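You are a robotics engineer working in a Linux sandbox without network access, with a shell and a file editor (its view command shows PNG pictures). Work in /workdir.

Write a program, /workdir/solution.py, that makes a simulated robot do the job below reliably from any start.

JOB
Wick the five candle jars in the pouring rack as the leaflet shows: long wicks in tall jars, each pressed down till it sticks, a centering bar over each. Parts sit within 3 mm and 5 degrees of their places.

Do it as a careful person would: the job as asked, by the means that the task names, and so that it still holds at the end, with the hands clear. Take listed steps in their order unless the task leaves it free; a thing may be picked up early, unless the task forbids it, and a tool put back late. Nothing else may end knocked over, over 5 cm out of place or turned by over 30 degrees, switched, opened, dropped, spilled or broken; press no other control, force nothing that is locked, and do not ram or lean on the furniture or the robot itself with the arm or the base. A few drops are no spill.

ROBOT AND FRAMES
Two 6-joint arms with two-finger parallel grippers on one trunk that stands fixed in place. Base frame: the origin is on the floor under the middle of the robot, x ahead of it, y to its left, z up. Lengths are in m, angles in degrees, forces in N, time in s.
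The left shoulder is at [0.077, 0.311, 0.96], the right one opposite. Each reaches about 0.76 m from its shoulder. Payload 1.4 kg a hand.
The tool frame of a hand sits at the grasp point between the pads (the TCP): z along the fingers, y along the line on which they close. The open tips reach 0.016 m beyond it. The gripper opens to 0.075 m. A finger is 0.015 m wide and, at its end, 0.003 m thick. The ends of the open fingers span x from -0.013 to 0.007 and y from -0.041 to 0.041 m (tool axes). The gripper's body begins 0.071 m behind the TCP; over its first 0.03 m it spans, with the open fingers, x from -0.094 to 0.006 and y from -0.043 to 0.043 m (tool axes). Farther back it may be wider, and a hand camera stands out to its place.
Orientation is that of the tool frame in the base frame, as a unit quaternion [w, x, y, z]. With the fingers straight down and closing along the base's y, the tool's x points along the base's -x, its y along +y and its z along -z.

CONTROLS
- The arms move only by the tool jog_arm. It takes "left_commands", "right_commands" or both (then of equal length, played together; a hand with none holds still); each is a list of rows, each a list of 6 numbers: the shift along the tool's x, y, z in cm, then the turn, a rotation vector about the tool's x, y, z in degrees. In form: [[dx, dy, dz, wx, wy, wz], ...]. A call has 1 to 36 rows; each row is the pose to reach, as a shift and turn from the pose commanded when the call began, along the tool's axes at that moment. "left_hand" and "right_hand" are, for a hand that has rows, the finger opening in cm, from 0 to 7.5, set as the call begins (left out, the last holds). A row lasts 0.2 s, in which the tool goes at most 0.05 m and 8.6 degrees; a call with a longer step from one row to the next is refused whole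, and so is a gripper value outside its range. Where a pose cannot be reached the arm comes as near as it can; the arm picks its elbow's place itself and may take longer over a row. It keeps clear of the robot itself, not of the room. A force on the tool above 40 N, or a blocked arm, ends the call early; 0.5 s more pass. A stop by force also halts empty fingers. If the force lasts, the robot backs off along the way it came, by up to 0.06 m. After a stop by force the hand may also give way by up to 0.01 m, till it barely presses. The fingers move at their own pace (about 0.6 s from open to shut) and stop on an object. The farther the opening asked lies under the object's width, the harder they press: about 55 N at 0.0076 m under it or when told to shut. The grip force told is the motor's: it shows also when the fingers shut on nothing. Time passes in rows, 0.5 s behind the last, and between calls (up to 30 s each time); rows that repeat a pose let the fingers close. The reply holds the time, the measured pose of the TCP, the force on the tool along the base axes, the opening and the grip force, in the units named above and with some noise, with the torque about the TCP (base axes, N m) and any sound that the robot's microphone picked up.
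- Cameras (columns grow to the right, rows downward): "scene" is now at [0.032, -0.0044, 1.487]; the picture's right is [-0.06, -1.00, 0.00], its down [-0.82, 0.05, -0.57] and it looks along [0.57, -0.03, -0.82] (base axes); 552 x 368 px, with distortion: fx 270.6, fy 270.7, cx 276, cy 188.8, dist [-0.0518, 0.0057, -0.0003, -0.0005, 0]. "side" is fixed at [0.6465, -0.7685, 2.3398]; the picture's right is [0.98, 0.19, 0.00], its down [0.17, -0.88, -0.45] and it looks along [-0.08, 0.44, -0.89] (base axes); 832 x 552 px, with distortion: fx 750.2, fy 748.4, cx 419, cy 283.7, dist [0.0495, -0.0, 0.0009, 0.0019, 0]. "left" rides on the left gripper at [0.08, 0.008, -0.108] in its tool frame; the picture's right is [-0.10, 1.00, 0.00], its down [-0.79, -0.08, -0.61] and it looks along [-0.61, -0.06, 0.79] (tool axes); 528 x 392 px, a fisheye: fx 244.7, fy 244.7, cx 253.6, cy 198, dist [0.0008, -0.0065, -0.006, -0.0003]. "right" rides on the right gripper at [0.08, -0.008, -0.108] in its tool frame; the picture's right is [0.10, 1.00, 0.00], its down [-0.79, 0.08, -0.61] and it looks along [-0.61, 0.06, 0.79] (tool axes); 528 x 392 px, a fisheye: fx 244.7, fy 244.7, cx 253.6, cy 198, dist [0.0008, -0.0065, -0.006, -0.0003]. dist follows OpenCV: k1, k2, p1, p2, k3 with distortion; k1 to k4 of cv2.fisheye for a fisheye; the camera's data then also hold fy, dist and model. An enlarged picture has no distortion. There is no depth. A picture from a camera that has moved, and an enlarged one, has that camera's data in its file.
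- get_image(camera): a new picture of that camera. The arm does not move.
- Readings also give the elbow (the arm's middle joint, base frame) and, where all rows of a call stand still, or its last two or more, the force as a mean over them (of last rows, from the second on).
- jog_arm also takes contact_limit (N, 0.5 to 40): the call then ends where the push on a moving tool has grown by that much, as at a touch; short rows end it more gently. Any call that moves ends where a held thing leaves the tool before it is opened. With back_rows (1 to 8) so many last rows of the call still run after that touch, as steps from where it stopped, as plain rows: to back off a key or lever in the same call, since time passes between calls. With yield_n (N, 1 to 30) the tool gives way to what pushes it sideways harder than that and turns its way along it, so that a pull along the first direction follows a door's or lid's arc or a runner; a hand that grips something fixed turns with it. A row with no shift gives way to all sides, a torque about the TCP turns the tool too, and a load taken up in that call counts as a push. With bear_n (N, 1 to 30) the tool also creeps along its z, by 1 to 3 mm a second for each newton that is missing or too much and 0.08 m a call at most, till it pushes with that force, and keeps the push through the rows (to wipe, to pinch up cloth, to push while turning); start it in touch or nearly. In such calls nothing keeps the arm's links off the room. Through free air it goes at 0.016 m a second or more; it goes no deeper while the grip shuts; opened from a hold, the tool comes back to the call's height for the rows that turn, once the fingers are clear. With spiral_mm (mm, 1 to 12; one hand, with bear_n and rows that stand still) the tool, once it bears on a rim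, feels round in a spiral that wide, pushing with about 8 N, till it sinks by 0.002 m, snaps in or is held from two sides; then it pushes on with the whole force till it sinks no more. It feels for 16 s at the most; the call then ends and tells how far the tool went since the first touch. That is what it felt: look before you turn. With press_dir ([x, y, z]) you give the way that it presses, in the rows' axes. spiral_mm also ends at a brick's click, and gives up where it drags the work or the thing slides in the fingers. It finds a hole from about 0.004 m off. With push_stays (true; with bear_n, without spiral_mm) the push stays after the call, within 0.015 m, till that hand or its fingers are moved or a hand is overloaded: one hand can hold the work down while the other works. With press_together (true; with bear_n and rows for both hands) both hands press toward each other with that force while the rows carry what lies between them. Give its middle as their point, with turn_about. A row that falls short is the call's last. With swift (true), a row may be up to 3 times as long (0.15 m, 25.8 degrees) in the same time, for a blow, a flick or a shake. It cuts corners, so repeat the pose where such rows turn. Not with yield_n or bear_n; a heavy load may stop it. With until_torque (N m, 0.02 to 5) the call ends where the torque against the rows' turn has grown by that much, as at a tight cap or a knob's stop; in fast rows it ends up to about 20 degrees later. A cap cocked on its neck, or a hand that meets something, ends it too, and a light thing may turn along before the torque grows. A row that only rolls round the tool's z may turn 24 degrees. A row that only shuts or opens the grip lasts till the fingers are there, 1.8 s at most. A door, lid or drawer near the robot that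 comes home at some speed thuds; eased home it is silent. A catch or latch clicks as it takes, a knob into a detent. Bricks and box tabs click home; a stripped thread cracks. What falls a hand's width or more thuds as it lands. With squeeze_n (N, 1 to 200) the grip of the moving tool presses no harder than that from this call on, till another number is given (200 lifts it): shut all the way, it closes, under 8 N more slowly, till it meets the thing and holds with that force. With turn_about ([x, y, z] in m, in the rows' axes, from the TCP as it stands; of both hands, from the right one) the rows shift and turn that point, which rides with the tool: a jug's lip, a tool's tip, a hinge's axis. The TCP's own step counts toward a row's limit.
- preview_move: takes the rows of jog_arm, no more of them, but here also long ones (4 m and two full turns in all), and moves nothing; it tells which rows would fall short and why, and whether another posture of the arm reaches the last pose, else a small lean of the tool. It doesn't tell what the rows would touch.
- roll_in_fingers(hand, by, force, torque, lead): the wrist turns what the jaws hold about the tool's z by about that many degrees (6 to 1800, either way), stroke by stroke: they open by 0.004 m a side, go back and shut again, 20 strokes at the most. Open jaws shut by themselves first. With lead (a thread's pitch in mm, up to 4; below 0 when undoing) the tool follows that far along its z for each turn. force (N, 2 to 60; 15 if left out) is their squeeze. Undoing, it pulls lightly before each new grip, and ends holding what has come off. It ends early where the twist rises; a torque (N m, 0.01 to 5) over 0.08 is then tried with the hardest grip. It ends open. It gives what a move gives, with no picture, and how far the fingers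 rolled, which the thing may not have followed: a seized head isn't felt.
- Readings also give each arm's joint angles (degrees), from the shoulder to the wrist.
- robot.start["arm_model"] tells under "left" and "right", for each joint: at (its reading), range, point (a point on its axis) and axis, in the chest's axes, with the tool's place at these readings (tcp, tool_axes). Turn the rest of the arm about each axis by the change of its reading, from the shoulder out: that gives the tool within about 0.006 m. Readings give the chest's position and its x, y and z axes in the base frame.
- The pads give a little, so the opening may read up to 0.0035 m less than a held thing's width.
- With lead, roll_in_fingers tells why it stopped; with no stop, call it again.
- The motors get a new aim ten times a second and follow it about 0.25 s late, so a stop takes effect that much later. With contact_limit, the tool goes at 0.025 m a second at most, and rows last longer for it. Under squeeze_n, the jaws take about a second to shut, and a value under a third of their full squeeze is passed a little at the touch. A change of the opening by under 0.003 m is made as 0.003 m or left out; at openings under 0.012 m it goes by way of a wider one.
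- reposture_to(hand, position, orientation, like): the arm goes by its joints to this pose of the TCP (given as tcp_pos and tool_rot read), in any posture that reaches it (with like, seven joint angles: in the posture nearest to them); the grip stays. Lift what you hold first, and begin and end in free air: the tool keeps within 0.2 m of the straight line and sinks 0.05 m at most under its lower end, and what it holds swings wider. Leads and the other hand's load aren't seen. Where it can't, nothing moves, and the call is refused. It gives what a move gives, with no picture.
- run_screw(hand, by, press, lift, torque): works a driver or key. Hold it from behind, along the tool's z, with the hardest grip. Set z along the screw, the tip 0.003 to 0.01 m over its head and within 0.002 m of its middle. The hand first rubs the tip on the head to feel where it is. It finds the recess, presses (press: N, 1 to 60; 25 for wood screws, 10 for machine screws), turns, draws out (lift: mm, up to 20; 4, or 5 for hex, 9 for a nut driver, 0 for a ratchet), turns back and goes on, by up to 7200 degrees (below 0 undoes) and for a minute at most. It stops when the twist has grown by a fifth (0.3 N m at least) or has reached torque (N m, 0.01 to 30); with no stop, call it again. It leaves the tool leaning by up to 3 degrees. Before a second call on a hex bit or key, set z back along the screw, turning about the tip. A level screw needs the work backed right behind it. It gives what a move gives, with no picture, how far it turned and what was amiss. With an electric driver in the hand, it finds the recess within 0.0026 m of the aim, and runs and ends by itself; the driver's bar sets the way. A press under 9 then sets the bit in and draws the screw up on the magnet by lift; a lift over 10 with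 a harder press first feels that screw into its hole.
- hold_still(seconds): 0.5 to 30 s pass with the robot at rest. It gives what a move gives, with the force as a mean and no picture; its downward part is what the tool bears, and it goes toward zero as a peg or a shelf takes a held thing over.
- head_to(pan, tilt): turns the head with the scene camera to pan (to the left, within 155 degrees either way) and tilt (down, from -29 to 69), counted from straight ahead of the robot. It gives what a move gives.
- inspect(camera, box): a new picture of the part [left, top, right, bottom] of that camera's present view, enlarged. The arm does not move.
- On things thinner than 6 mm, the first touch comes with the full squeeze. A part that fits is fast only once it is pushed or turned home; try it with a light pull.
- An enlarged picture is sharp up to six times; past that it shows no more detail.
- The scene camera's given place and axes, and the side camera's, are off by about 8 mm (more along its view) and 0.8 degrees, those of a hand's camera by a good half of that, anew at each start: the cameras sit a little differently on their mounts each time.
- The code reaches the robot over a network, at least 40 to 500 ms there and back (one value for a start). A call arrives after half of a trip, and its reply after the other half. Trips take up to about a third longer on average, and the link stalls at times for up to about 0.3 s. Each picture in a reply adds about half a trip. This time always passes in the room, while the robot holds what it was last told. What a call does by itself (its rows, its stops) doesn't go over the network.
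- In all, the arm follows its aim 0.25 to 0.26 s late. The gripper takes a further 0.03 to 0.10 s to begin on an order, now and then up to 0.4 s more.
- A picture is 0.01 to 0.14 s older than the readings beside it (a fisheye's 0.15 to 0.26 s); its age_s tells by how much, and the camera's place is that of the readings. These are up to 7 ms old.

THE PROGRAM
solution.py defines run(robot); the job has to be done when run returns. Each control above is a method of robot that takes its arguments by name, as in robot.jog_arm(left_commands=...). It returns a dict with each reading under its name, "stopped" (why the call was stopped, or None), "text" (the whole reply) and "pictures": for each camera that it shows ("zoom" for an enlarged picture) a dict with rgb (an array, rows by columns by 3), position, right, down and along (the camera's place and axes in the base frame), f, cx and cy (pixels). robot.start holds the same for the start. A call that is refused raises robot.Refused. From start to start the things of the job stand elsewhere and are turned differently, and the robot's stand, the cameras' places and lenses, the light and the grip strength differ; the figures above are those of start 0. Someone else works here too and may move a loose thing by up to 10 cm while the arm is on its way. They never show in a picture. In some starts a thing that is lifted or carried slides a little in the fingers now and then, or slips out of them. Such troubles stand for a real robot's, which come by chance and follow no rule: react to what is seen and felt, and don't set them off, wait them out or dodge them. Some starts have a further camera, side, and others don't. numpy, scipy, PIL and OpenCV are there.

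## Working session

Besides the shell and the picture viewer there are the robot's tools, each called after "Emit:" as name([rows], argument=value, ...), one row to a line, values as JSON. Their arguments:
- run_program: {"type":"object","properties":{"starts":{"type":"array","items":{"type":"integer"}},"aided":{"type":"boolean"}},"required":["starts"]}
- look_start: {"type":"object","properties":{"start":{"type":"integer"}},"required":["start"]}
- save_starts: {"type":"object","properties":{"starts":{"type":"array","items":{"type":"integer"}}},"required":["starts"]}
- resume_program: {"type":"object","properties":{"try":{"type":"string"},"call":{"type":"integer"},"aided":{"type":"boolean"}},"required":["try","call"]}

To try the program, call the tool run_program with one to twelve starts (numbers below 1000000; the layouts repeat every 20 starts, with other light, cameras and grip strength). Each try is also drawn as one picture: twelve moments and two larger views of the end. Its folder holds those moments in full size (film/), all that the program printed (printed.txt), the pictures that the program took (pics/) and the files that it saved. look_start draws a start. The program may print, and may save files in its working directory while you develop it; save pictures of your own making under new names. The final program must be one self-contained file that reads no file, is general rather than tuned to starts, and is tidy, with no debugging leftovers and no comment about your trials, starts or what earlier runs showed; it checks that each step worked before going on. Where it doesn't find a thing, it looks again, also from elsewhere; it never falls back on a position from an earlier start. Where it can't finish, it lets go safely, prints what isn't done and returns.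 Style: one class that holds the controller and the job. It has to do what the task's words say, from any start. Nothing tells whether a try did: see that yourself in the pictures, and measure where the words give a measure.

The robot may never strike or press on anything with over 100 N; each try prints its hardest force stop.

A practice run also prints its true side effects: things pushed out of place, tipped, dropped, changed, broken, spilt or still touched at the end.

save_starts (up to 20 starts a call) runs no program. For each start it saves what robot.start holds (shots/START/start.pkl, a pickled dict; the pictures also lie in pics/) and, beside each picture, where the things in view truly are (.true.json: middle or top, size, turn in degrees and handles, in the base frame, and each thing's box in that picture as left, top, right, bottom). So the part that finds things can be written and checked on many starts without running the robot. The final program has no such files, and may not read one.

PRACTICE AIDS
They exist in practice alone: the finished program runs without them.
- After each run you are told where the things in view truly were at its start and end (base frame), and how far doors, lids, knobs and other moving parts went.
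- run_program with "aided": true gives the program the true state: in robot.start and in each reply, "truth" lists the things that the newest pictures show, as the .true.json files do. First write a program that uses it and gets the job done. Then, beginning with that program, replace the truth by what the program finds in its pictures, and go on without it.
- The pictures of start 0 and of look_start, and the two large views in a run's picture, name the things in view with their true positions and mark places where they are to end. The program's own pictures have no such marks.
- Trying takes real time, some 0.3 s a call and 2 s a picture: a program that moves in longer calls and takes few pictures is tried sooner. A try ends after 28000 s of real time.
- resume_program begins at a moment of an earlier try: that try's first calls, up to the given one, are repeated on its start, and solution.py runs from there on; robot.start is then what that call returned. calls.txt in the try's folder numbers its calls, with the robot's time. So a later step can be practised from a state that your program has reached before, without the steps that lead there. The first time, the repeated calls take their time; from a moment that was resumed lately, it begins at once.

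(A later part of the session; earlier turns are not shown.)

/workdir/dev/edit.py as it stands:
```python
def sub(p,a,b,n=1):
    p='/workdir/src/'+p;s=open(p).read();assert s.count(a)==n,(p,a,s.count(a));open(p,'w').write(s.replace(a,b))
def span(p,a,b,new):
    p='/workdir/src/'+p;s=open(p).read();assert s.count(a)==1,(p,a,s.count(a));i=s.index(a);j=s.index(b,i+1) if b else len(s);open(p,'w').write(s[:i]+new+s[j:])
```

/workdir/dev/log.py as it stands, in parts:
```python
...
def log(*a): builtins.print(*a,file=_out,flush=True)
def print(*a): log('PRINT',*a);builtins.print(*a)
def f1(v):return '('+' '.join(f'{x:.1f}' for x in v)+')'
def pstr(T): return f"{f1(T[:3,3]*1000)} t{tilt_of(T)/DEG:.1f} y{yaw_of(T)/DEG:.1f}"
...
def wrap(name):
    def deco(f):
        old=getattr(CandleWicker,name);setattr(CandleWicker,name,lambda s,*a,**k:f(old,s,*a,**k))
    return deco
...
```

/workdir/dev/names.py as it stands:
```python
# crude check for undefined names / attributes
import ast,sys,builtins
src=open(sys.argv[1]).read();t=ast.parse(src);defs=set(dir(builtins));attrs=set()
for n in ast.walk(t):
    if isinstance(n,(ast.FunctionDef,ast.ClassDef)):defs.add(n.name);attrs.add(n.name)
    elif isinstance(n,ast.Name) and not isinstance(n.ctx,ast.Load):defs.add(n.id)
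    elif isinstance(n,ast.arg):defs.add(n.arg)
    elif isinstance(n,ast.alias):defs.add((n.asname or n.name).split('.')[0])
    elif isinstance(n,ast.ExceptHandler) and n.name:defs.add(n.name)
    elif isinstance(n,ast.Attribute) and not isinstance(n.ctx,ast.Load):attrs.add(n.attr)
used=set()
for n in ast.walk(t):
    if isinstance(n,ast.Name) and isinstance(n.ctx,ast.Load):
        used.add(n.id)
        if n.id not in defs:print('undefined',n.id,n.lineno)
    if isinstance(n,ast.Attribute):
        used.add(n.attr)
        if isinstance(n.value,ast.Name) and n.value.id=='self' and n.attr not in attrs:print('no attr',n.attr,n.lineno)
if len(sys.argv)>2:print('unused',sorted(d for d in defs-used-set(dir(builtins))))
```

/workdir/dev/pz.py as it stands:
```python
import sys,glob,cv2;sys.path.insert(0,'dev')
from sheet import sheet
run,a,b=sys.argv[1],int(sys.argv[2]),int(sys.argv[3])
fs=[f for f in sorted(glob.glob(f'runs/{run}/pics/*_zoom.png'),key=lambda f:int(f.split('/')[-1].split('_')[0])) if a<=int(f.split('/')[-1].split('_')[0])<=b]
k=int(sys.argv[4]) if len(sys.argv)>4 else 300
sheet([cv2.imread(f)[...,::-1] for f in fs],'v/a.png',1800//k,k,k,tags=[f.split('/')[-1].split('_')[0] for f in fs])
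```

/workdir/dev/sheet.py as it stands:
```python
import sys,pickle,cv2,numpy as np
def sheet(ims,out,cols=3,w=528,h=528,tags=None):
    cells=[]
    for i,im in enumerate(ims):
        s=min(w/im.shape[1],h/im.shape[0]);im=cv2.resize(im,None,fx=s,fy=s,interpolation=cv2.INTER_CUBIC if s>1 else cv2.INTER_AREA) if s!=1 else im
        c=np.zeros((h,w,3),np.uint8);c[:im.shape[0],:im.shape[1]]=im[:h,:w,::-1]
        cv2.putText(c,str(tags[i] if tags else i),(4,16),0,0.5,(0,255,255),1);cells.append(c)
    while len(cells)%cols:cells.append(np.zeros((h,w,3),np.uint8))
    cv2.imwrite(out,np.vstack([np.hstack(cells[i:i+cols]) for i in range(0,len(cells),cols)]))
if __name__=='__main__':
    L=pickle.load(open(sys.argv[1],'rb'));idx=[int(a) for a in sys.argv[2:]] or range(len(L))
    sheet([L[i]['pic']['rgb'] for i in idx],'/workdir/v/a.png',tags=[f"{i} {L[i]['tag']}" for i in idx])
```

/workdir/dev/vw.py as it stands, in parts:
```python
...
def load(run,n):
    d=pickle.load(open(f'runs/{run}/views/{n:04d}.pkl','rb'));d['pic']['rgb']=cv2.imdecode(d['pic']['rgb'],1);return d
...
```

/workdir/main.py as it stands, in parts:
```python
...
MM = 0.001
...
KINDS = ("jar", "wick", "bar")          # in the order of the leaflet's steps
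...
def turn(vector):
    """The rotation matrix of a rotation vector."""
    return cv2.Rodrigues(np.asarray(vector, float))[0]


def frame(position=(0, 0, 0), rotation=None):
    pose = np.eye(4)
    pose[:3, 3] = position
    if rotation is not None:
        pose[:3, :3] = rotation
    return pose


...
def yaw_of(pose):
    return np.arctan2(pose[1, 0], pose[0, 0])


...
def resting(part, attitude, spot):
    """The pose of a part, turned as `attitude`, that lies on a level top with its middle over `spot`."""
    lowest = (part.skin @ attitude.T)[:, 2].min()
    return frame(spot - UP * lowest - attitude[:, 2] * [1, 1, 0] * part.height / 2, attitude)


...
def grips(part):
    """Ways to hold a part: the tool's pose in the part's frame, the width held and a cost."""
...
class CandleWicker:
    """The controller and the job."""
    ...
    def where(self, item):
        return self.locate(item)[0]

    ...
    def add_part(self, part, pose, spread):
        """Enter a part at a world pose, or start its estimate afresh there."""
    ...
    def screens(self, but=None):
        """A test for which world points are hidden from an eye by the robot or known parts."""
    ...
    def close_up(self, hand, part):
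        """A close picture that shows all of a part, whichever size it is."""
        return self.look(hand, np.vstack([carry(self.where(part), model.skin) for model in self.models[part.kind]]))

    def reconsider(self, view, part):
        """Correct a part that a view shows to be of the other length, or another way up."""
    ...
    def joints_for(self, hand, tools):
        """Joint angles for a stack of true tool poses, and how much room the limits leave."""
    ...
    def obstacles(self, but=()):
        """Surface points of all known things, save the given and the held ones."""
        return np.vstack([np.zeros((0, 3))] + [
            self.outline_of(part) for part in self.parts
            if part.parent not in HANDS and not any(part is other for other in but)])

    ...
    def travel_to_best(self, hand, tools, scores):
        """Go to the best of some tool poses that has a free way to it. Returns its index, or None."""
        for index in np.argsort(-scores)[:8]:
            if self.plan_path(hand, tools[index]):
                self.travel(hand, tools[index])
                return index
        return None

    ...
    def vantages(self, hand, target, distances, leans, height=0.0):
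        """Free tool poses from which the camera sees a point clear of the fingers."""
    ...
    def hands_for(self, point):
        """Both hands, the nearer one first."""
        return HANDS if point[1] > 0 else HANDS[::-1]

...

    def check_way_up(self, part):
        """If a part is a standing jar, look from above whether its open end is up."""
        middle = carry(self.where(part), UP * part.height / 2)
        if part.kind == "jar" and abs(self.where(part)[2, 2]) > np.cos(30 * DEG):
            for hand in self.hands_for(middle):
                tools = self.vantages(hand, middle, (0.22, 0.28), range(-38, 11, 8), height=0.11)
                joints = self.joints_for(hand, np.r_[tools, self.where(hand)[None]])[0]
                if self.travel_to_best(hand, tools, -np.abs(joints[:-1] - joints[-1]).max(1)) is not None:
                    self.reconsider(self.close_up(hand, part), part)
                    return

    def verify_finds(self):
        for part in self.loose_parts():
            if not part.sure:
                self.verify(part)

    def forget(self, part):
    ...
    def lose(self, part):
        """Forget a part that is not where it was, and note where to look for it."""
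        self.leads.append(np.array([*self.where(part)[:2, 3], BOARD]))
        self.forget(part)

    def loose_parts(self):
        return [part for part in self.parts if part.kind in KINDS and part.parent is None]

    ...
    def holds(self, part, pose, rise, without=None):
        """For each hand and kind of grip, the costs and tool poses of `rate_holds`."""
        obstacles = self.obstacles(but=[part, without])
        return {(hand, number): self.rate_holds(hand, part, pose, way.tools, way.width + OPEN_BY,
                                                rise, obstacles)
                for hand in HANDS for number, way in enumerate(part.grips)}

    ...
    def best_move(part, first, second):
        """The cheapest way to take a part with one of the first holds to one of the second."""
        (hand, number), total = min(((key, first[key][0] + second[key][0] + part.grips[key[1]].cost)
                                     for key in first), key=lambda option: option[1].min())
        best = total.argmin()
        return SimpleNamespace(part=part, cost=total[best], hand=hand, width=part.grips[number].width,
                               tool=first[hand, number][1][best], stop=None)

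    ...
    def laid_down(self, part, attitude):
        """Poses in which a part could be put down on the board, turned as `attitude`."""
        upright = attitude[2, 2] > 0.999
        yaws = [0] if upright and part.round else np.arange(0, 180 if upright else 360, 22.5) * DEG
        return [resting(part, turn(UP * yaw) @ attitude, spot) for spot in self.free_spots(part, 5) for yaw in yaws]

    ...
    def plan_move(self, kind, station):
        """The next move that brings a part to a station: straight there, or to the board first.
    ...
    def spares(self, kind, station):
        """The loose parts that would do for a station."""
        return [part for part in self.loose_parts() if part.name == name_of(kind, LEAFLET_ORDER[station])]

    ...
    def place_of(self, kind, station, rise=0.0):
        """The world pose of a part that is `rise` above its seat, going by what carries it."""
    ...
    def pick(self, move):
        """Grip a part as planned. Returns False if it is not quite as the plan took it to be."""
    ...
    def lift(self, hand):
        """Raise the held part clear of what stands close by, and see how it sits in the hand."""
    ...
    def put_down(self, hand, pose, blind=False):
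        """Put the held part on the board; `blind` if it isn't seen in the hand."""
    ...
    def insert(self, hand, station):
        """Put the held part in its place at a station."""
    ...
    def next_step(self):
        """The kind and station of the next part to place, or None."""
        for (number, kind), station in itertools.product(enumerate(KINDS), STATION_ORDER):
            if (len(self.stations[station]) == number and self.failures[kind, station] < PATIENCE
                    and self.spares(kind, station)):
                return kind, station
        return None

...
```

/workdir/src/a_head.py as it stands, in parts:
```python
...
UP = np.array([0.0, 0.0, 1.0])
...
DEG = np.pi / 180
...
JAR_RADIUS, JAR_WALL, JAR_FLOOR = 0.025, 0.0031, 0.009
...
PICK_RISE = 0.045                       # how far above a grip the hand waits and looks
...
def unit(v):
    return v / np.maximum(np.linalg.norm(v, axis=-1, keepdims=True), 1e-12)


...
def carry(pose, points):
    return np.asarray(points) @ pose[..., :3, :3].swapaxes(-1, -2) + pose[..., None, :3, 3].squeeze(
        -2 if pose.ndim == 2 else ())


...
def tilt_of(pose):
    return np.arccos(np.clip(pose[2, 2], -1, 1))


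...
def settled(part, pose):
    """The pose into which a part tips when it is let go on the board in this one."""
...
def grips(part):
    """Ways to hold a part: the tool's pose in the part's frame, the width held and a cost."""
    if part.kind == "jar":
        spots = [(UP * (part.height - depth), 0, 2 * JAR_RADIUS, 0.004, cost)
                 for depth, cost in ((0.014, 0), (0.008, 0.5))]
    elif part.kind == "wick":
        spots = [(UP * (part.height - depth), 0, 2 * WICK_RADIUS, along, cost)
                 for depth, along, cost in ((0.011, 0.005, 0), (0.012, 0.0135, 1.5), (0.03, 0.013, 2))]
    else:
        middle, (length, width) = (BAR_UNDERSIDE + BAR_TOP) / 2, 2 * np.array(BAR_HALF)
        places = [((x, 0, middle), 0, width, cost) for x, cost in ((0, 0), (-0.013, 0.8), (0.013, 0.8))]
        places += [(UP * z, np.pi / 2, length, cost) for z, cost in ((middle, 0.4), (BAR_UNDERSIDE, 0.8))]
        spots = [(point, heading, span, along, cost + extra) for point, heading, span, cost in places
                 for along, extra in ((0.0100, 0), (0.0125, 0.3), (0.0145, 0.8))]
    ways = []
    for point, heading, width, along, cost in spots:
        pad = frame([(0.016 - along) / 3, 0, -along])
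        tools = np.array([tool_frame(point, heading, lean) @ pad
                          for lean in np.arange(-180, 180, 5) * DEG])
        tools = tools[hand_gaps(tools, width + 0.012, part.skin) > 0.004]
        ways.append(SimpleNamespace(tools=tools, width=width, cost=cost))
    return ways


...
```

View /workdir/v/a.png

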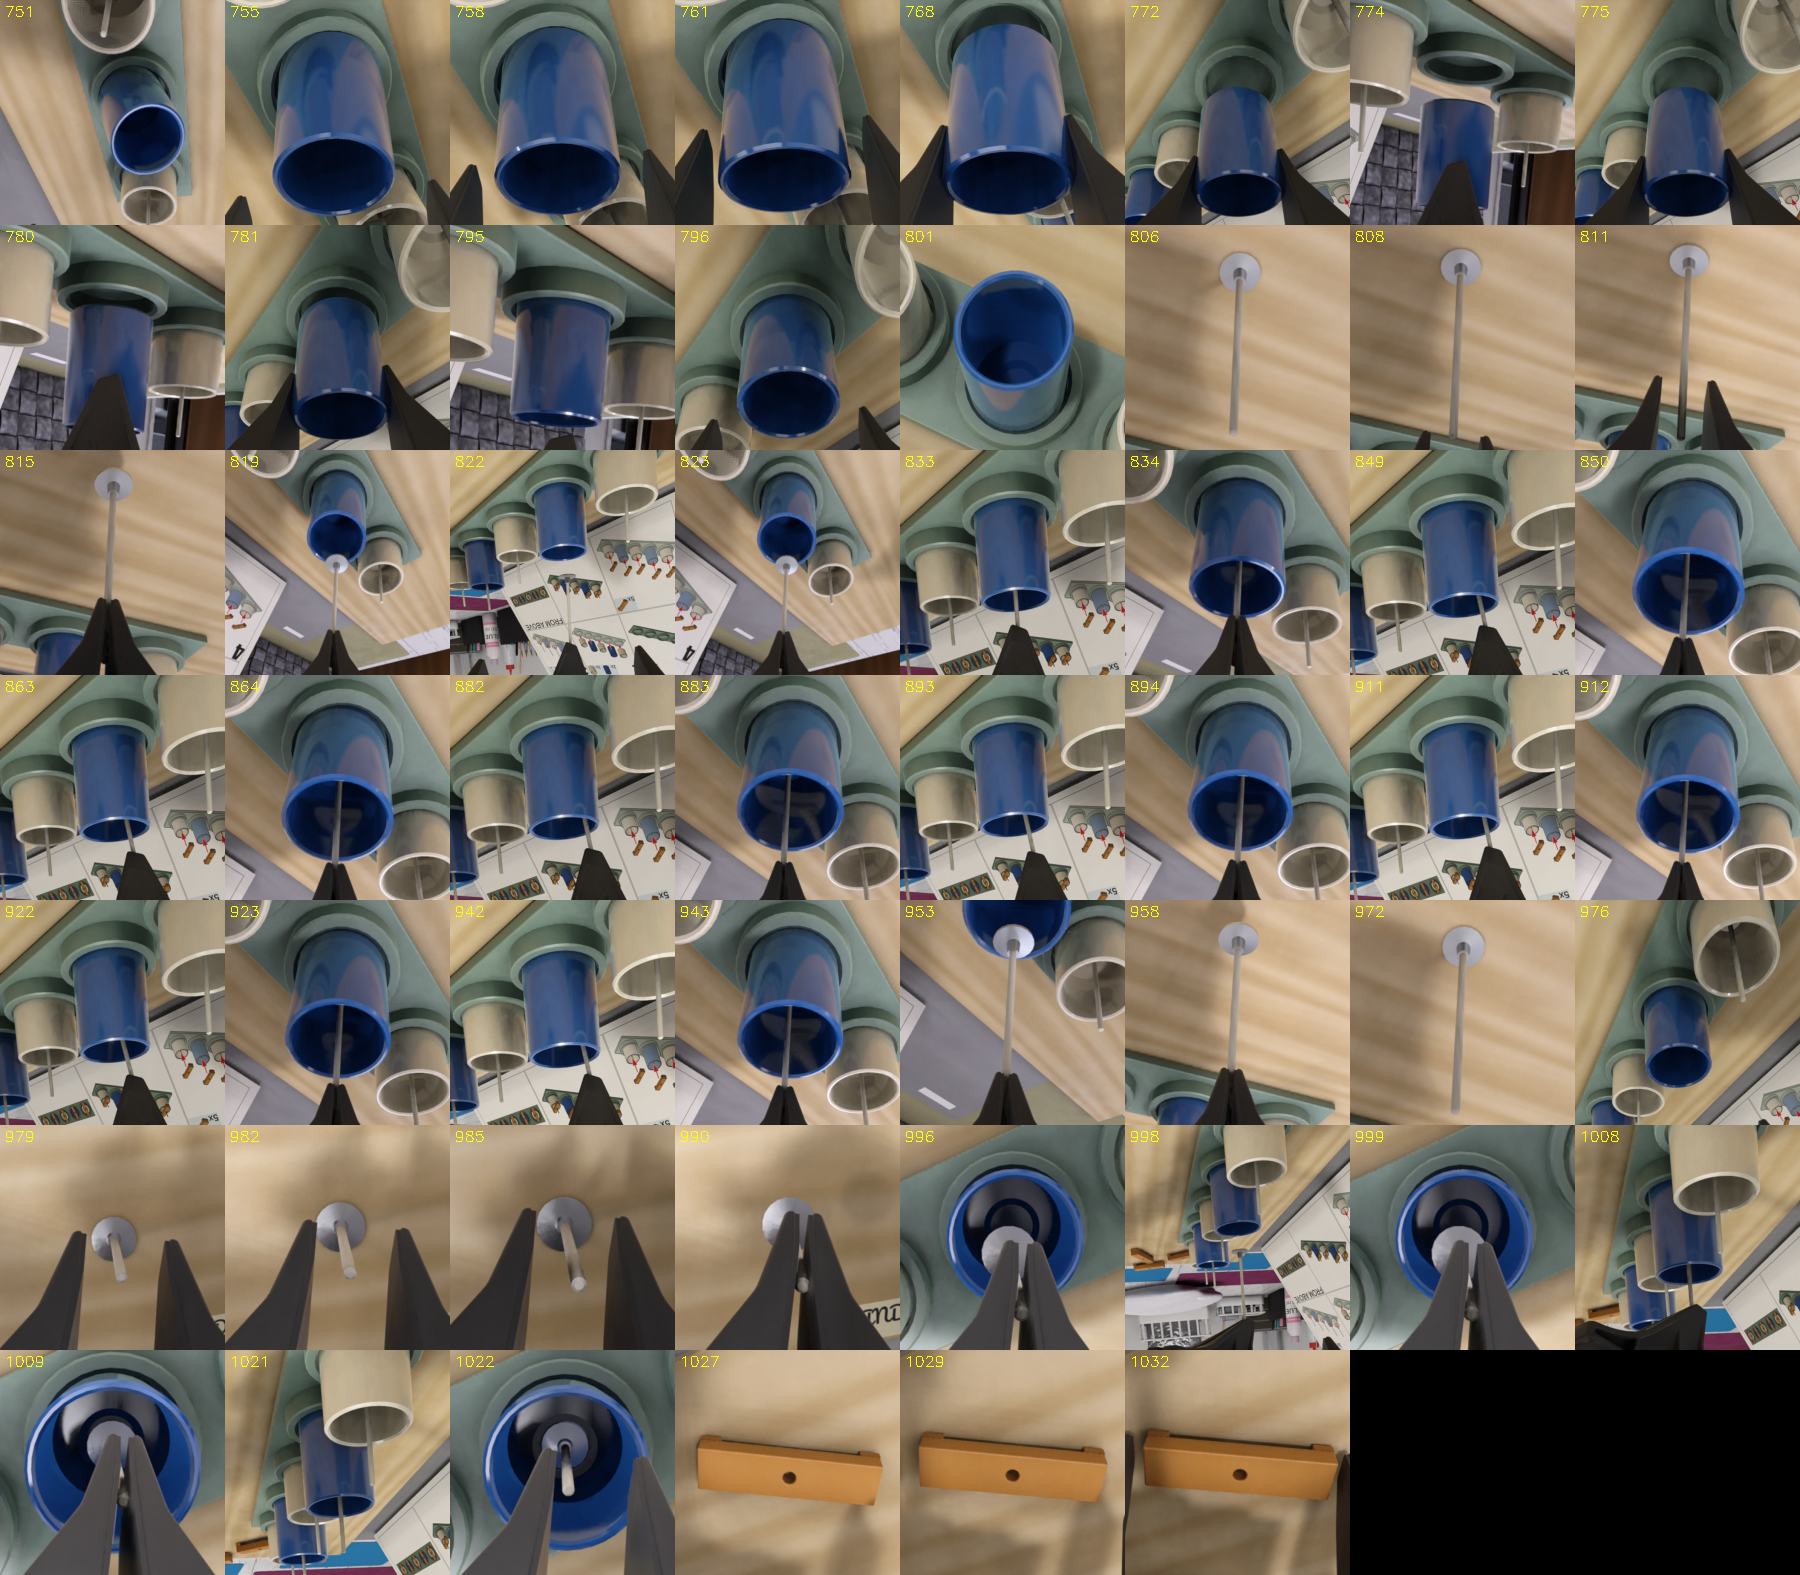

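```bash
cd /workdir && python dev/pz.py 022_start1122 575 751 300
```

```text
(no output)
```

View /workdir/v/a.png

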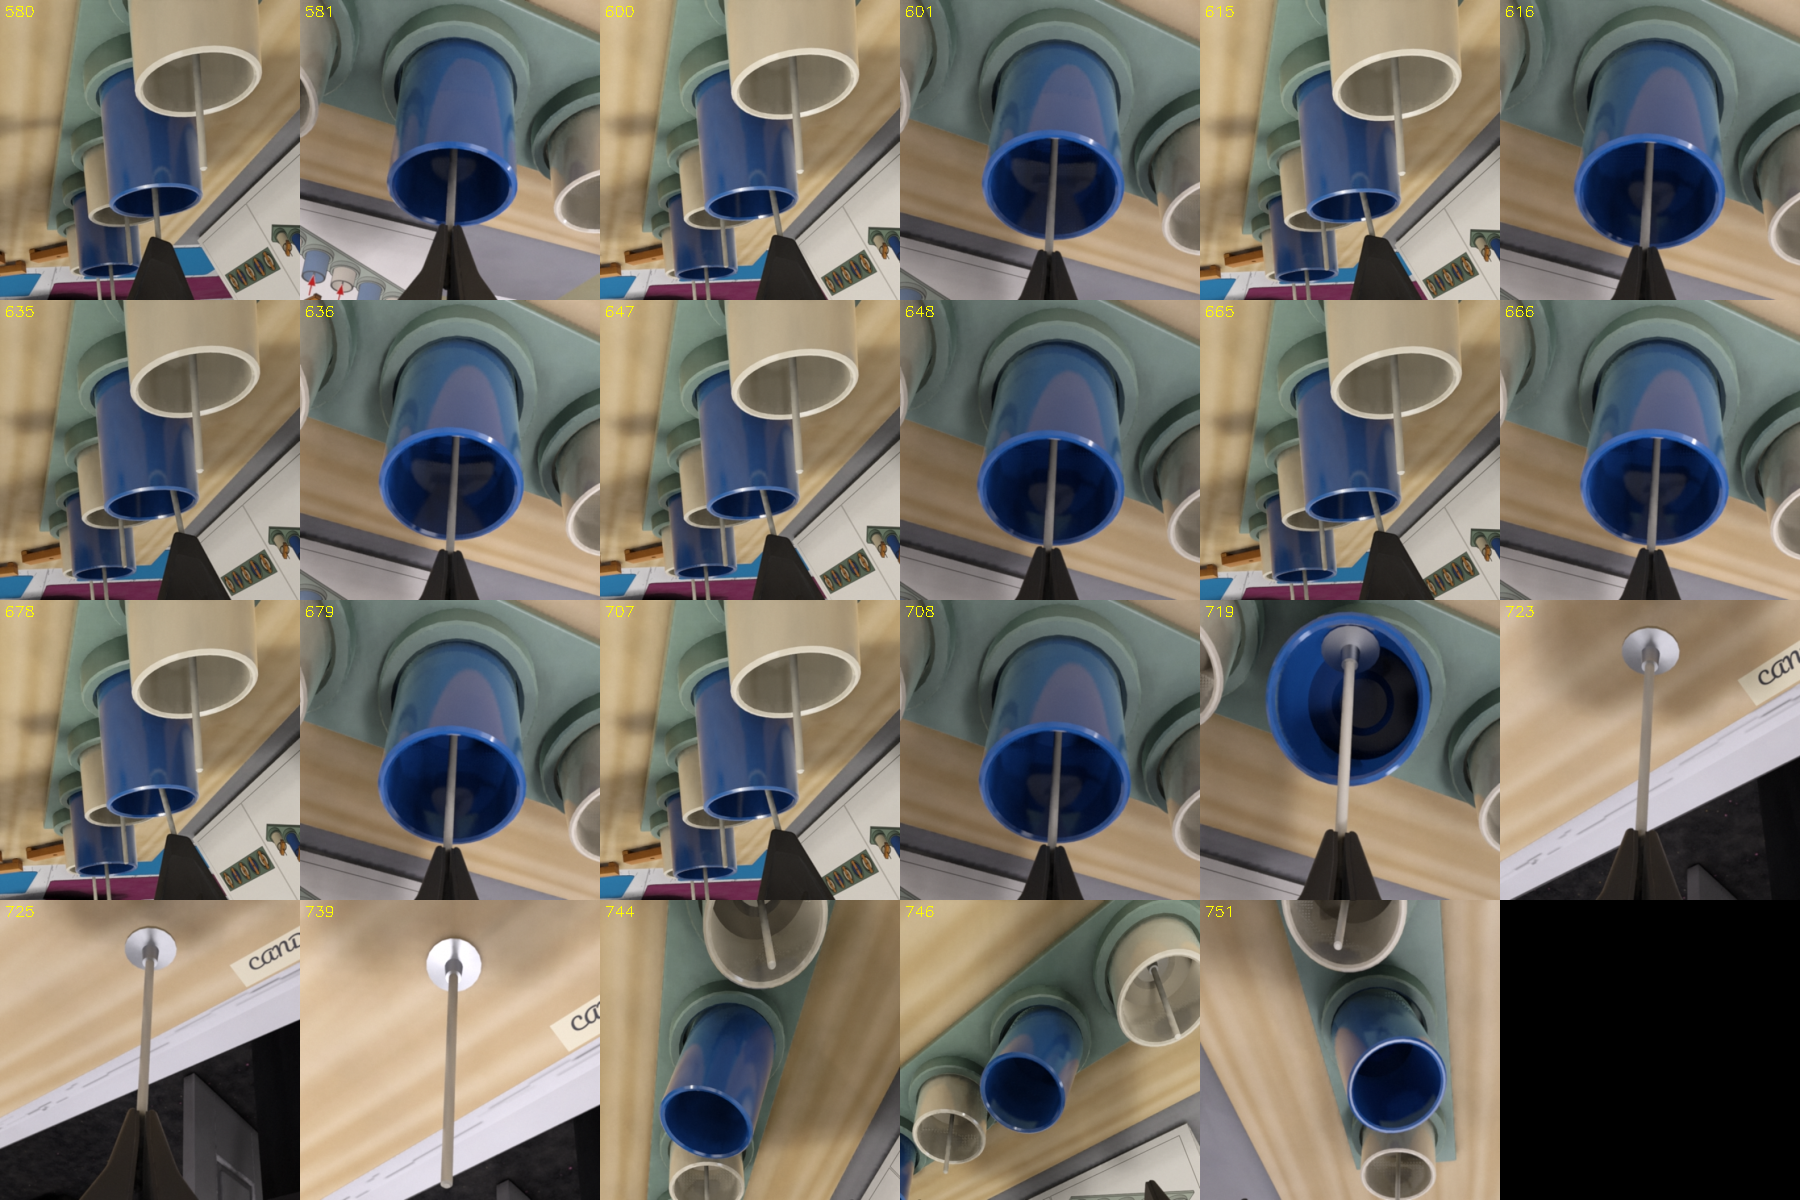

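```bash
cd /workdir && export OMP_NUM_THREADS=1 && cp -r src src_022 && cp solution.py dev/solution_022.py && python - <<'E'
import sys;sys.path.insert(0,'dev')
from edit import *
sub('a_head.py','''        spots = [(UP * (part.height - depth), 0, 2 * JAR_RADIUS, 0.004, cost)
                 for depth, cost in ((0.014, 0), (0.008, 0.5))]
''','''        spots = [(UP * z, 0, 2 * JAR_RADIUS, 0.004, cost)
                 for z, cost in ((part.height - 0.014, 0), (part.height - 0.008, 0.5), (0.012, 2))]
''')
span('f_find.py','    def check_way_up','    def verify_finds','''    def check_way_up(self, part):
        """If a part is a jar, look along its axis to see at which end it is open."""
        pose, hidden = self.where(part), self.screens(but=part)
        middle, distances = carry(pose, UP * part.height / 2), (0.22, 0.28) if abs(pose[2, 2]) > 0.7 else (0.28, 0.36)
        for hand in self.hands_for(middle) if part.kind == "jar" else ():
            tools = self.vantages(hand, middle, distances, range(-38, 63, 4), height=0.1)
            eyes = (tools @ self.arms[hand].mount)[:, :3, 3]
            lined_up = np.abs(unit(middle - eyes) @ pose[:3, 2]) > np.cos(26 * DEG)
            tools, covered = tools[lined_up], [hidden(eye, carry(pose, part.swatch)).mean() for eye in eyes[lined_up]]
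            joints = self.joints_for(hand, np.r_[tools, self.where(hand)[None]])[0]
            costs = np.abs(joints[:-1] - joints[-1]).max(1) + 5 * np.array(covered)
            if self.travel_to_best(hand, tools, -costs) is not None:
                self.reconsider(self.close_up(hand, part), part)
                return

''')
E
bash dev/mk.sh; awk 'length>120' main.py; sed -n '/def check_way_up/,/def verify_finds/p' src/f_find.py; grep -n "def screens" -A28 src/c_filter.py; ls runs/021_start1048/ck | head -30 | tr '\n' ' '
```

```text
    def check_way_up(self, part):
        """If a part is a jar, look along its axis to see at which end it is open."""
        pose, hidden = self.where(part), self.screens(but=part)
        middle, distances = carry(pose, UP * part.height / 2), (0.22, 0.28) if abs(pose[2, 2]) > 0.7 else (0.28, 0.36)
        for hand in self.hands_for(middle) if part.kind == "jar" else ():
            tools = self.vantages(hand, middle, distances, range(-38, 63, 4), height=0.1)
            eyes = (tools @ self.arms[hand].mount)[:, :3, 3]
            lined_up = np.abs(unit(middle - eyes) @ pose[:3, 2]) > np.cos(26 * DEG)
            tools, covered = tools[lined_up], [hidden(eye, carry(pose, part.swatch)).mean() for eye in eyes[lined_up]]
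            joints = self.joints_for(hand, np.r_[tools, self.where(hand)[None]])[0]
            costs = np.abs(joints[:-1] - joints[-1]).max(1) + 5 * np.array(covered)
            if self.travel_to_best(hand, tools, -costs) is not None:
                self.reconsider(self.close_up(hand, part), part)
                return

    def verify_finds(self):
186:    def screens(self, but=None):
187-        """A test for which world points are hidden from an eye by the robot or known parts."""
188-        hands = [(inverse(self.where(hand)), hand_solids(self.arms[hand].opening, camera=False))
189-                 for hand in HANDS]
190-        others = [(part, self.where(part)) for part in self.parts if part is not but]
191-
192-        def hidden(eye, points):
193-            result = hidden_by_stand(eye, points)
194-            for into, solids in hands:
195-                local_eye, local = carry(into, eye), carry(into, points)
196-                for (_, planes), shift in solids:
197-                    result |= hidden_by_solid(local_eye - shift, local - shift, planes, 0.8 * MM)
198-            rays = unit(points - eye)
199-            for part, pose in others:
200-                offset = carry(pose, UP * part.height / 2) - eye
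201-                if part.kind in ("rack", "board") or np.linalg.norm(np.cross(rays, offset), axis=1).min() < 0.05:
202-                    into = inverse(pose)
203-                    result |= hidden_by_part(part, carry(into, eye), carry(into, points), own=False)
204-            return result
205-        return hidden
206-
207-    def seen_edges(self, view, camera, part, pose, hidden):
208-        """The part's visible edge points: their places, pixels, normals and edge numbers, and
209-        their share of all that face the camera."""
210-        eye = carry(inverse(pose), camera[:3, 3])
211-        points, facing = outline(part.edges, eye)
212-        if part.kind != "fingers":
213-            facing &= ~hidden_by_part(part, eye, points, own=True)
214-        points, tangents = carry(pose, points[facing]), part.edges[facing, 3:6] @ pose[:3, :3].T
1001.pkl 1091.pkl 324.pkl 370.pkl 417.pkl 469.pkl 517.pkl 560.pkl 606.pkl 650.pkl 694.pkl 741.pkl 804.pkl 858.pkl 86.pkl 861.pkl 943.pkl survey.pkl 
```

```bash
cd /workdir && export OMP_NUM_THREADS=1 && python - <<'E'
import sys;sys.path.insert(0,'dev')
from edit import *
span('f_find.py','    def check_way_up','    def verify_finds','''    def check_way_up(self, part):
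        """If a part is a jar, look along its axis to see at which end it is open."""
        middle, axis = carry(self.where(part), UP * part.height / 2), self.where(part)[:3, 2]
        views = ((0.22, 0.28), range(-38, 11, 8)) if abs(axis[2]) > 0.8 else ((0.28, 0.36), range(20, 69, 4))
        for hand in self.hands_for(middle) if part.kind == "jar" else ():
            tools = self.vantages(hand, middle, *views, height=0.11)
            sights = unit(middle - (tools @ self.arms[hand].mount)[:, :3, 3])
            tools = tools[np.abs(sights @ axis) > np.cos(27 * DEG)]
            joints = self.joints_for(hand, np.r_[tools, self.where(hand)[None]])[0]
            if self.travel_to_best(hand, tools, -np.abs(joints[:-1] - joints[-1]).max(1)) is not None:
                self.reconsider(self.close_up(hand, part), part)
                return

''')
E
bash dev/mk.sh; awk 'length>120' main.py; cat > dev/t43.py <<'E'
import sys,glob;sys.path[:0]=['dev','.']
from vw import *
def state(run,tag):
    d,extra,n=pickle.load(open(f'runs/{run}/ck/{tag}.pkl','rb'));s=CandleWicker(SimpleNamespace(start=pickle.load(open(f'runs/{run}/start.pkl','rb'))));s.__dict__.update(d)
    for p in s.parts:p.grips=grips(p) if p.kind in KINDS else []
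    return s
def tags(run):return sorted(int(f.split('/')[-1][:-4]) for f in glob.glob(f'runs/{run}/ck/[0-9]*.pkl'))
if __name__=='__main__':
  rng=np.random.default_rng(0);tot=Counter()
  for run in sys.argv[1:]:
    for tag in tags(run):
        s=state(run,tag)
        if sum(map(len,s.stations))>=4:break
    jar=[p for p in s.loose_parts() if p.kind=='jar'][0];line=''
    for k in range(16):
        spot=carry(s.where(s.board),[rng.uniform(-.15,.1),rng.uniform(-.4,.42),0]);yaw=rng.uniform(0,360)
        pose=resting(jar,turn(UP*yaw*DEG)@turn([np.pi/2,0,0]),spot)
        if cKDTree(s.obstacles(but=[jar,s.board])).query(carry(pose,jar.skin))[0].min()<.005:continue
        s.add_part(jar,pose,[MM]*3+[DEG]*3);got=[]
        s.travel=lambda h,t:got.append(h);s.reconsider=lambda *a:None;s.close_up=lambda *a:None
        t=time.time();s.check_way_up(jar);tot[bool(got)]+=1
        line+=f' {got[0][0] if got else "NO(%d,%d,%d)"%(spot[0]*1000,spot[1]*1000,yaw_of(pose@frame(rotation=turn([0,-np.pi/2,0])))/DEG)}'
    print(run,line,f'{time.time()-t:.1f}s')
  print(tot)
E
python dev/t43.py 021_start1048 021_start1010 021_start943 021_start918 021_start994
```

```text
021_start1048  l l r r l l l 0.0s
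021_start1010  NO(255,257,-166) r NO(286,346,41) NO(258,90,-116) r l NO(336,175,166) r l 0.0s
021_start943  l l l r r r r l l 0.0s
021_start918  l l r NO(434,319,-170) r l l l r 0.1s
021_start994  r l l r l l l 0.1s
Counter({True: 36, False: 5})
```

```bash
cd /workdir && export OMP_NUM_THREADS=1 && cat > dev/t44.py <<'E'
import sys;sys.path[:0]=['dev','.']
from t43 import *
for run in sys.argv[1:]:
  for want in (0,1,2,3,4):
    for tag in tags(run):
        s=state(run,tag)
        if sum(map(len,s.stations))>=want:break
    kind,station=s.next_step();jar=s.spares(kind,station)[0]
    s.add_part(jar,s.place_of('jar',station)@frame(UP*jar.height,turn([np.pi,0,0])),[MM]*3+[DEG]*3);line=f'{run} st{station} {jar.name}:'
    t=time.time()
    for _ in range(5):
        try:mv=s.plan_move(kind,station)
        except RuntimeError as e:line+=' FAIL';break
        line+=f' {mv.hand[0]}{"" if mv.part is jar else "(other)"} c{mv.cost:.1f}->'+('seat' if mv.stop is None else f'{tilt_of(mv.stop)/DEG:.0f}')
        if mv.stop is None:break
        s.add_part(mv.part,settled(mv.part,mv.stop),[MM]*3+[DEG]*3)
    print(line,f'{time.time()-t:.0f}s',flush=True)
E
(python dev/t44.py 021_start1048 021_start1010 021_start943 > /tmp/b0.txt 2>&1 & python dev/t44.py 021_start918 021_start994 019_start495 > /tmp/b1.txt 2>&1; wait); cat /tmp/b0.txt /tmp/b1.txt
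```

```text
021_start1048 st0 short jar: l c14.0->90 l(other) c3.9->seat 4s
021_start1048 st2 short jar: l c21.3->180 l(other) c1.8->seat 8s
021_start1048 st4 short jar: l c16.1->90 l c7.5->seat 4s
021_start1048 st1 tall jar: r c11.6->90 r c1.7->seat 4s
021_start1048 st3 tall jar: l c11.2->90 l c1.7->seat 4s
021_start1010 st0 short jar: r c14.5->90 l(other) c1.9->seat 3s
021_start1010 st2 short jar: r c13.4->90 l(other) c0.3->seat 4s
021_start1010 st4 short jar: l c13.9->90 r c3.9->seat 4s
021_start1010 st1 tall jar: l c13.0->90 l(other) c0.4->seat 4s
021_start1010 st3 tall jar: r c12.4->90 l c6.0->0 l c0.0->seat 5s
021_start943 st0 short jar: r c10.7->90 l c2.6->seat 3s
021_start943 st2 short jar: l c11.8->90 l(other) c0.8->seat 4s
021_start943 st4 short jar: l c10.8->90 r c4.7->0 l c0.3->seat 5s
021_start943 st1 tall jar: l c11.0->90 l(other) c0.7->seat 4s
021_start943 st3 tall jar: l c10.6->90 r c4.3->0 l c0.1->seat 6s
021_start918 st0 short jar: r c11.3->90 r c2.4->seat 4s
021_start918 st2 short jar: r c11.6->90 l(other) c1.8->seat 4s
021_start918 st4 short jar: l c11.2->90 r c4.8->0 l c0.4->seat 5s
021_start918 st1 tall jar: l c10.3->90 l c1.6->seat 4s
021_start918 st3 tall jar: l c10.8->90 l c1.7->seat 4s
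021_start994 st0 short jar: r c10.7->90 l(other) c1.9->seat 4s
021_start994 st2 short jar: r c11.7->90 l(other) c0.8->seat 4s
021_start994 st4 short jar: r c12.2->90 r c2.4->seat 4s
021_start994 st1 tall jar: r c10.4->90 l(other) c0.8->seat 4s
021_start994 st3 tall jar: r c10.8->90 r c1.8->seat 4s
019_start495 st0 short jar: r c13.1->90 r c2.0->seat 4s
019_start495 st2 short jar: r c12.7->90 l(other) c0.6->seat 4s
019_start495 st4 short jar: l c12.1->90 l c4.4->seat 4s
019_start495 st1 tall jar: l c10.7->90 l(other) c1.0->seat 4s
019_start495 st3 tall jar: l c10.5->90 l c4.0->seat 4s
```

```bash
cd /workdir && ls dev | tr '\n' ' '; grep -ln "getcwd" dev/*.py; cat dev/mk.sh; for f in $(grep -ln "getcwd" dev/*.py | head -2); do echo "== $f"; cat $f | head -50; done
```

```text
005_start1.pkl 005_start14.pkl 005_start9.pkl base.py board_new_0.pkl board_new_1.pkl board_old_0.pkl board_old_1.pkl cal.pkl ck.py cmp.py crops.py dev_layouts.py e1.py e2.py e3.py ed.py edit.py f1.py f2.py f3.py f4.py f5.py f6.py fitc.py g1.py h1.py h2.py h3.py h4.py h5.py kin.py lag2.py lags.py log.py mk.sh names.py pz.py reach.py res.sh sheet.py solution_022.py t1.py t10.py t11.py t12.py t13.py t14.py t15.py t16.py t17.py t18.py t19.py t2.py t20.py t21.py t22.py t23.py t24.py t25.py t25b.py t3.py t30.py t31.py t32.py t33.py t34.py t35.py t36.py t37.py t38.py t39.py t4.py t40.py t41.py t42.py t43.py t44.py t5.py t6.py t7.py t8.py t9.py tiles.py tr.py vw.py vx.py vz.py #!/bin/bash
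# builds main.py from src; solution.py = main.py + optional dev hook
cd /workdir; cat src/[a-z]_*.py > main.py; if [ -n "$1" ]; then cat main.py "$@" > solution.py; fi
if [ -n "$1" ]; then python3 dev/names.py solution.py; fi
```

```bash
cd /workdir && wc -l dev/f[1-6].py dev/h[1-5].py; cat dev/f6.py; cat dev/f3.py | head -50
```

```text
   67 dev/f1.py
   18 dev/f2.py
   22 dev/f3.py
   27 dev/f4.py
   20 dev/f5.py
   47 dev/f6.py
   30 dev/h1.py
   25 dev/h2.py
   36 dev/h3.py
    7 dev/h4.py
   12 dev/h5.py
  311 total
import sys;sys.path[:0]=['dev','.']
from t1 import *
from scipy.optimize import least_squares
inst=pickle.load(open('dev/fing.pkl','rb'))
L=pickle.load(open('runs/004_start0/log.pkl','rb'));st=pickle.load(open('shots/0/start.pkl','rb'));w=CandleWicker(SimpleNamespace(start=st))
inst.append((w.arms['right'].mount,np.zeros(6),np.diag(ARM_SPREAD[MOUNT]**2),[(feed(w,L[i]),L[i]['read']['right_width']) for i in(1,3,5)]))
# shape in mm
s0=np.array([4,2.0, 5,6.2,-11.5, 6.5,22,  -4,-0.5, -9,-0.5,8, -40,1, 4.5],float)
def segs(s,op,eye):
    A=np.array([[s[0],s[1],15],s[2:5],[s[5],s[6],-49]]);B=np.array([[s[7],s[8],15.5],s[9:12],[s[12],s[13],-30]]);out=[]
    for side in(-1,1):
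        f=lambda P:np.c_[P[:,0]*MM,side*(op/2+P[:,1]*MM),P[:,2]*MM]
        a=f(A);b=f(B);t=f(np.array([[s[14],.6,16],[s[14],1.4,16]]))
        out+=[(a[0],a[1],16),(a[1],a[2],24),(t[0],t[1],3)]
        if side*(side*op/2-eye[1])>.008: out+=[(b[0],b[1],5),(b[1],b[2],16)]
    return out
def pts(s,op,eye):
    E=np.vstack([line_edge(a+.08*(b-a),b-.08*(b-a),n) for a,b,n in segs(s,op,eye)]);return E[:,:3],E[:,3:6]
x=np.r_[s0,np.concatenate([i[1] for i in inst])*np.tile(np.repeat([1000,57.3],3),len(inst))]
cam=lambda x,k:nudged(inst[k][0],x[len(s0)+6*k:][:6]/np.repeat([1000,57.3],3))
def px(x,k,v,op):
    P,T=pts(x,op,inst[k][0][:3,3]);c=cam(x,k);u=project(v.picture,c,P);a=project(v.picture,c,P+1e-4*T)-u;return u,unit(a[:,::-1]*[1,-1])
for it,reach in enumerate([30,20,14,9,6,4,3,3]):
    obs=[]
    for k,I in enumerate(inst):
        for v,op in I[3]:
            u,n=px(x,k,v,op);off,strg,ex=edge_peaks(v,u,n,reach)
            line=u[:,None]+off[:,None]*n[:,None];g=lambda d:sample(v.image,line+d*n[:,None]).mean(2)
            con=np.abs(g(2)-g(-2))*(strg>.3)*(np.minimum(g(2),g(-2))<np.log(20+85))*np.exp(-.5*(off/reach)**2)
            j=con.argmax(1);ok=(con.max(1)>.3)&in_picture(v.picture,u)
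            obs.append((k,v,op,u+ex[np.arange(len(u)),j][:,None]*n,n,ok))
    def res(x):
        r=[]
        for k,v,op,t,n,ok in obs:
            e=((px(x,k,v,op)[0]-t)*n).sum(1)[ok]/(reach/6);r.append(np.sign(e)*np.sqrt(np.log1p(e*e))*.7)
        for k,I in enumerate(inst): r.append(np.linalg.solve(np.linalg.cholesky(I[2]),x[len(s0)+6*k:][:6]/np.repeat([1000,57.3],3)-I[1]))
        r.append((x[:len(s0)]-s0)/8)
        return np.concatenate(r)
    x=least_squares(res,x,max_nfev=12).x;print(reach,x[:len(s0)])
print(x[len(s0):].reshape(-1,6));ims=[]
for k,v,op,t,n,ok in obs:
    u=px(x,k,v,op)[0];e=((u-t)*n).sum(1);print(k,op,ok.sum(),round(e[ok].std(),2),round(np.median(abs(e[ok])),2))
    if k in(3,6):
        im=cv2.resize(v.picture['rgb'],None,fx=2,fy=2,interpolation=cv2.INTER_CUBIC)
        for a,o in zip(u,ok):cv2.circle(im,tuple(int(b) for b in np.round(((a+.5)*2-.5)*8)),12,(0,255,0) if o else (255,0,0),-1,cv2.LINE_AA,3)
        ims.append(im)
sheet(ims,'v/a.png',3,640,640)
import sys,pickle;sys.path.insert(0,'dev')
from f1 import *;from f2 import pose,dif,sc,C;from kin import Arm,J
def model(arm,c,x):
    h=c['h'];Tr=pose(c['read'],h);M=np.linalg.inv(Tr)@c['cam'];q=np.radians(c['read'][h+'_joint angles'])[J]
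    F,Jm,pt,ax=arm.fk(q,True);d=Jm@x[:6]+x[6:12];return nudge(Tr,d)@nudge(np.eye(4),x[12:18])@M
sig=np.r_[[.01]*6,[.004]*3,[.04]*3,[.003]*3,[.02]*3]
k=0
for run in('005_start1','005_start9','005_start14'):
    st=pickle.load(open(f'runs/{run}/start.pkl','rb'));L=[l for l in pickle.load(open(f'runs/{run}/log.pkl','rb')) if l['tag']=='calz']
    for l in L:C[k]['v']=prep(l['pic']);k+=1
    for h in('left','right'):
        arm=Arm(st,h);A=[c for c in C if c['run']==run and c['h']==h]
        for it in range(3):
            D=sorted(A,key=lambda c:c['r'])[:8+5*it]
            def f(x): return np.concatenate([dif(model(arm,c,x),c['T0']@np.linalg.inv(c['T'])@c['cam'])/np.r_[[.002]*3,[.006]*3] for c in D]+[x/sig])
            x=least_squares(f,np.zeros(18),loss='soft_l1').x
            for c in A:
                T,m,o=fit(c['v'],c['cam']@np.linalg.inv(model(arm,c,x))@c['T0'],G,(5,4,3,3,2,2));r=np.median(abs(o.fun))
                if r<c['r']:c.update(T=T,r=r,n=len(m[0]))
        print(run,h,np.sort(np.round([c['r'] for c in A],2)))
    for c in C:c.pop('v',0)
pickle.dump(C,open('dev/cal.pkl','wb'))
```

```bash
cd /workdir && cat dev/h3.py dev/h5.py; ls runs/021_start1048/ | head -3; head -c 300 runs/021_start1048/out.txt
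```

```text
def run(robot):
    s=aided_init(robot);R=[];rng=np.random.default_rng(1);h='left';a=s.arms[h]
    def rec(tag,**k):R.append(dict(tag=tag,cmd=a.command.copy(),read=s.reading(h),q=s.reply[h+'_joint angles'],F=s.reply[h+'_contact_force'],M=s.reply[h+'_wrist_torque'],t=s.reply['clock'],**k))
    def go(rows,tag,**k):
        r=CandleWicker.jog(s,h,rows,**k);rec(tag);return r
    def absolute(T):
        q=Rotation.from_matrix(T[:3,:3]).as_quat()
        try:s.reply=robot.reposture_to(hand=h,position=T[:3,3].tolist(),orientation=[q[3],*q[:3]],like=s.reply[h+'_joint angles']);a.command=T;s.note_motion(h,s.reading(h));rec('abs')
        except robot.Refused as e:log('refused',e)
    fk=lambda q:forward(a,q)[0];ik=lambda T:backward(a,T[None])[0][0]
    try:
        s.park('right');s.study_rack(h,5);s.set_opening(h,0)
        jar=new_part('jar','short');spots=s.free_spots(jar,12);log(spots)
        far=lambda p:np.linalg.norm((p-a.points[0])[:2])
        for k,(want,lean) in enumerate([(.36,0),(.55,25*DEG)]):
            p=min(spots,key=lambda p:abs(far(p)-want));d=p-a.points[0];log('spot',p,far(p))
            T=tool_frame(p+UP*.12,np.arctan2(d[1],d[0]),lean);s.travel(h,T);absolute(s.reading_for(h,T));C=a.command;q0=ik(C)
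            for i in range(4):s.reply=robot.hold_still(seconds=1);rec(f'{k}hold')
            for i in range(6):go([C],f'{k}zero')
            for amp,n in((.7,12),(.45,12),(.7,24)):
                for i in range(5):
                    go([fk(q0+rng.choice([-1,1],6)*DEG)]*2,f'{k}off')
                    go([fk(q0+(-1)**(j//(n//12))*amp*(1-j/n)*DEG) for j in range(n-1)]+[C],f'{k}dith{amp}_{n}')
            for rep in range(2):
                for i in range(14):go([shifted(C,-UP*MM*(i+1))],f'{k}down')
                go([shifted(C,UP*.01)]*2,f'{k}up');go([C],f'{k}back')
            goal=shifted(a.reading,[.002,.002,-.004])
            for i in range(20):
                e=twist_between(a.reading,goal);go([nudged(a.command,.5*e)],f'{k}servo');R[-1]['goal']=goal
            T=tool_frame(p+UP*.03,np.arctan2(d[1],d[0]),lean);s.steer(h,T);C=a.command
            for i in list(range(1,11))+list(range(9,0,-1)):
                if go([shifted(C,-UP*.005*i)]*2,f'{k}press'):break
                R[-1]['true']=s.where(h)
            s.steer(h,shifted(T,UP*.09))
    except Exception: log(traceback.format_exc())
    pickle.dump(R,open('follow.pkl','wb'));_flush()
def run(robot):
    s=CandleWicker(Proxy(robot));first=True
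    for hand,P in(('left',(.21,.30,.785)),('left',(.21,.19,.785)),('left',(.24,.05,.80)),('right',(.24,.05,.80)),('right',(.22,-.27,.76)),('left',(.30,-.1,.82)),('left',(.3,.1,.95))):
        log('==',hand,P)
        for hd in range(-135,181,45):
            for lean in(-40,-20,0,20,40,60):
                T=tool_frame(P,hd*DEG,lean*DEG);J,room=s.joints_for(hand,T[None])
                if room[0]<0:continue
                row=(twist_between(np.eye(4),inverse(s.arms[hand].command)@T)/np.repeat([.01,DEG],3)).tolist()
                r=robot.preview_move(**{hand+'_commands':[row]})
                if first:log({k:v for k,v in r.items() if k!='pictures'});first=False
                log(hd,lean,f'room {room[0]/DEG:.0f}',f1(J[0]/DEG),r['text'].replace('\n',' | ')[:330])
calls.txt
ck
film
  CALIBRATE_CAMERA left [1s t0]
    jog left n1 {'left_hand': 4.0} t1 at (279.2 187.3 1010.5) lag (0.0 0.2 0.0) (-0.0 -0.0 0.1) F (-1.1 -0.7 -0.1) w 0.04 
    view 1 left f786 grain 0.029 call 2
    fingers q0.96
    jog left n1 {'left_hand': 7.5} t4 at (279.2 187.3 1010.5) lag (0.0 0.2 0.0) (-0.0 -
```

```bash
cd /workdir && cat > dev/h6.py <<'E'

_done=set()
@wrap('fill')
def _(old,s,kind,station):
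    R=s.where(s.rack)
    plain=min(np.linalg.norm(R[:2,3]-p) for p in([.495,-.08],[.445,-.08]))<.02
    if kind=='jar' and station in(4,3) and station not in _done and not plain:
        seed=int(abs(s.robot.start['left_tcp_pos'][0])*1e4);rng=np.random.default_rng(seed+station)
        part=s.spares(kind,station)[0];here=s.holds(part,s.where(part),PICK_RISE)
        stops=s.laid_down(part,turn([np.pi/2,0,0]))
        for i in rng.permutation(len(stops)):
            mv=s.best_move(part,here,s.holds(part,stops[i],PICK_RISE))
            if mv.cost<8:
                log('INJECT lay',part.name,pstr(stops[i]))
                if s.pick(mv):
                    _done.add(station);s.lift(mv.hand);s.put_down(mv.hand,stops[i]);log('INJECT laid, axis',f1(s.where(part)[:3,2]))
                    if (seed+station)%2:log('INJECT flip');part.pose=part.pose@frame(UP*part.height,turn([np.pi,0,0]))
                    else:log('INJECT lose');s.lose(part)
                return
        _done.add(station);log('INJECT none')
    return old(s,kind,station)
E
bash dev/mk.sh dev/log.py dev/h6.py
```

```text
(no output)
```

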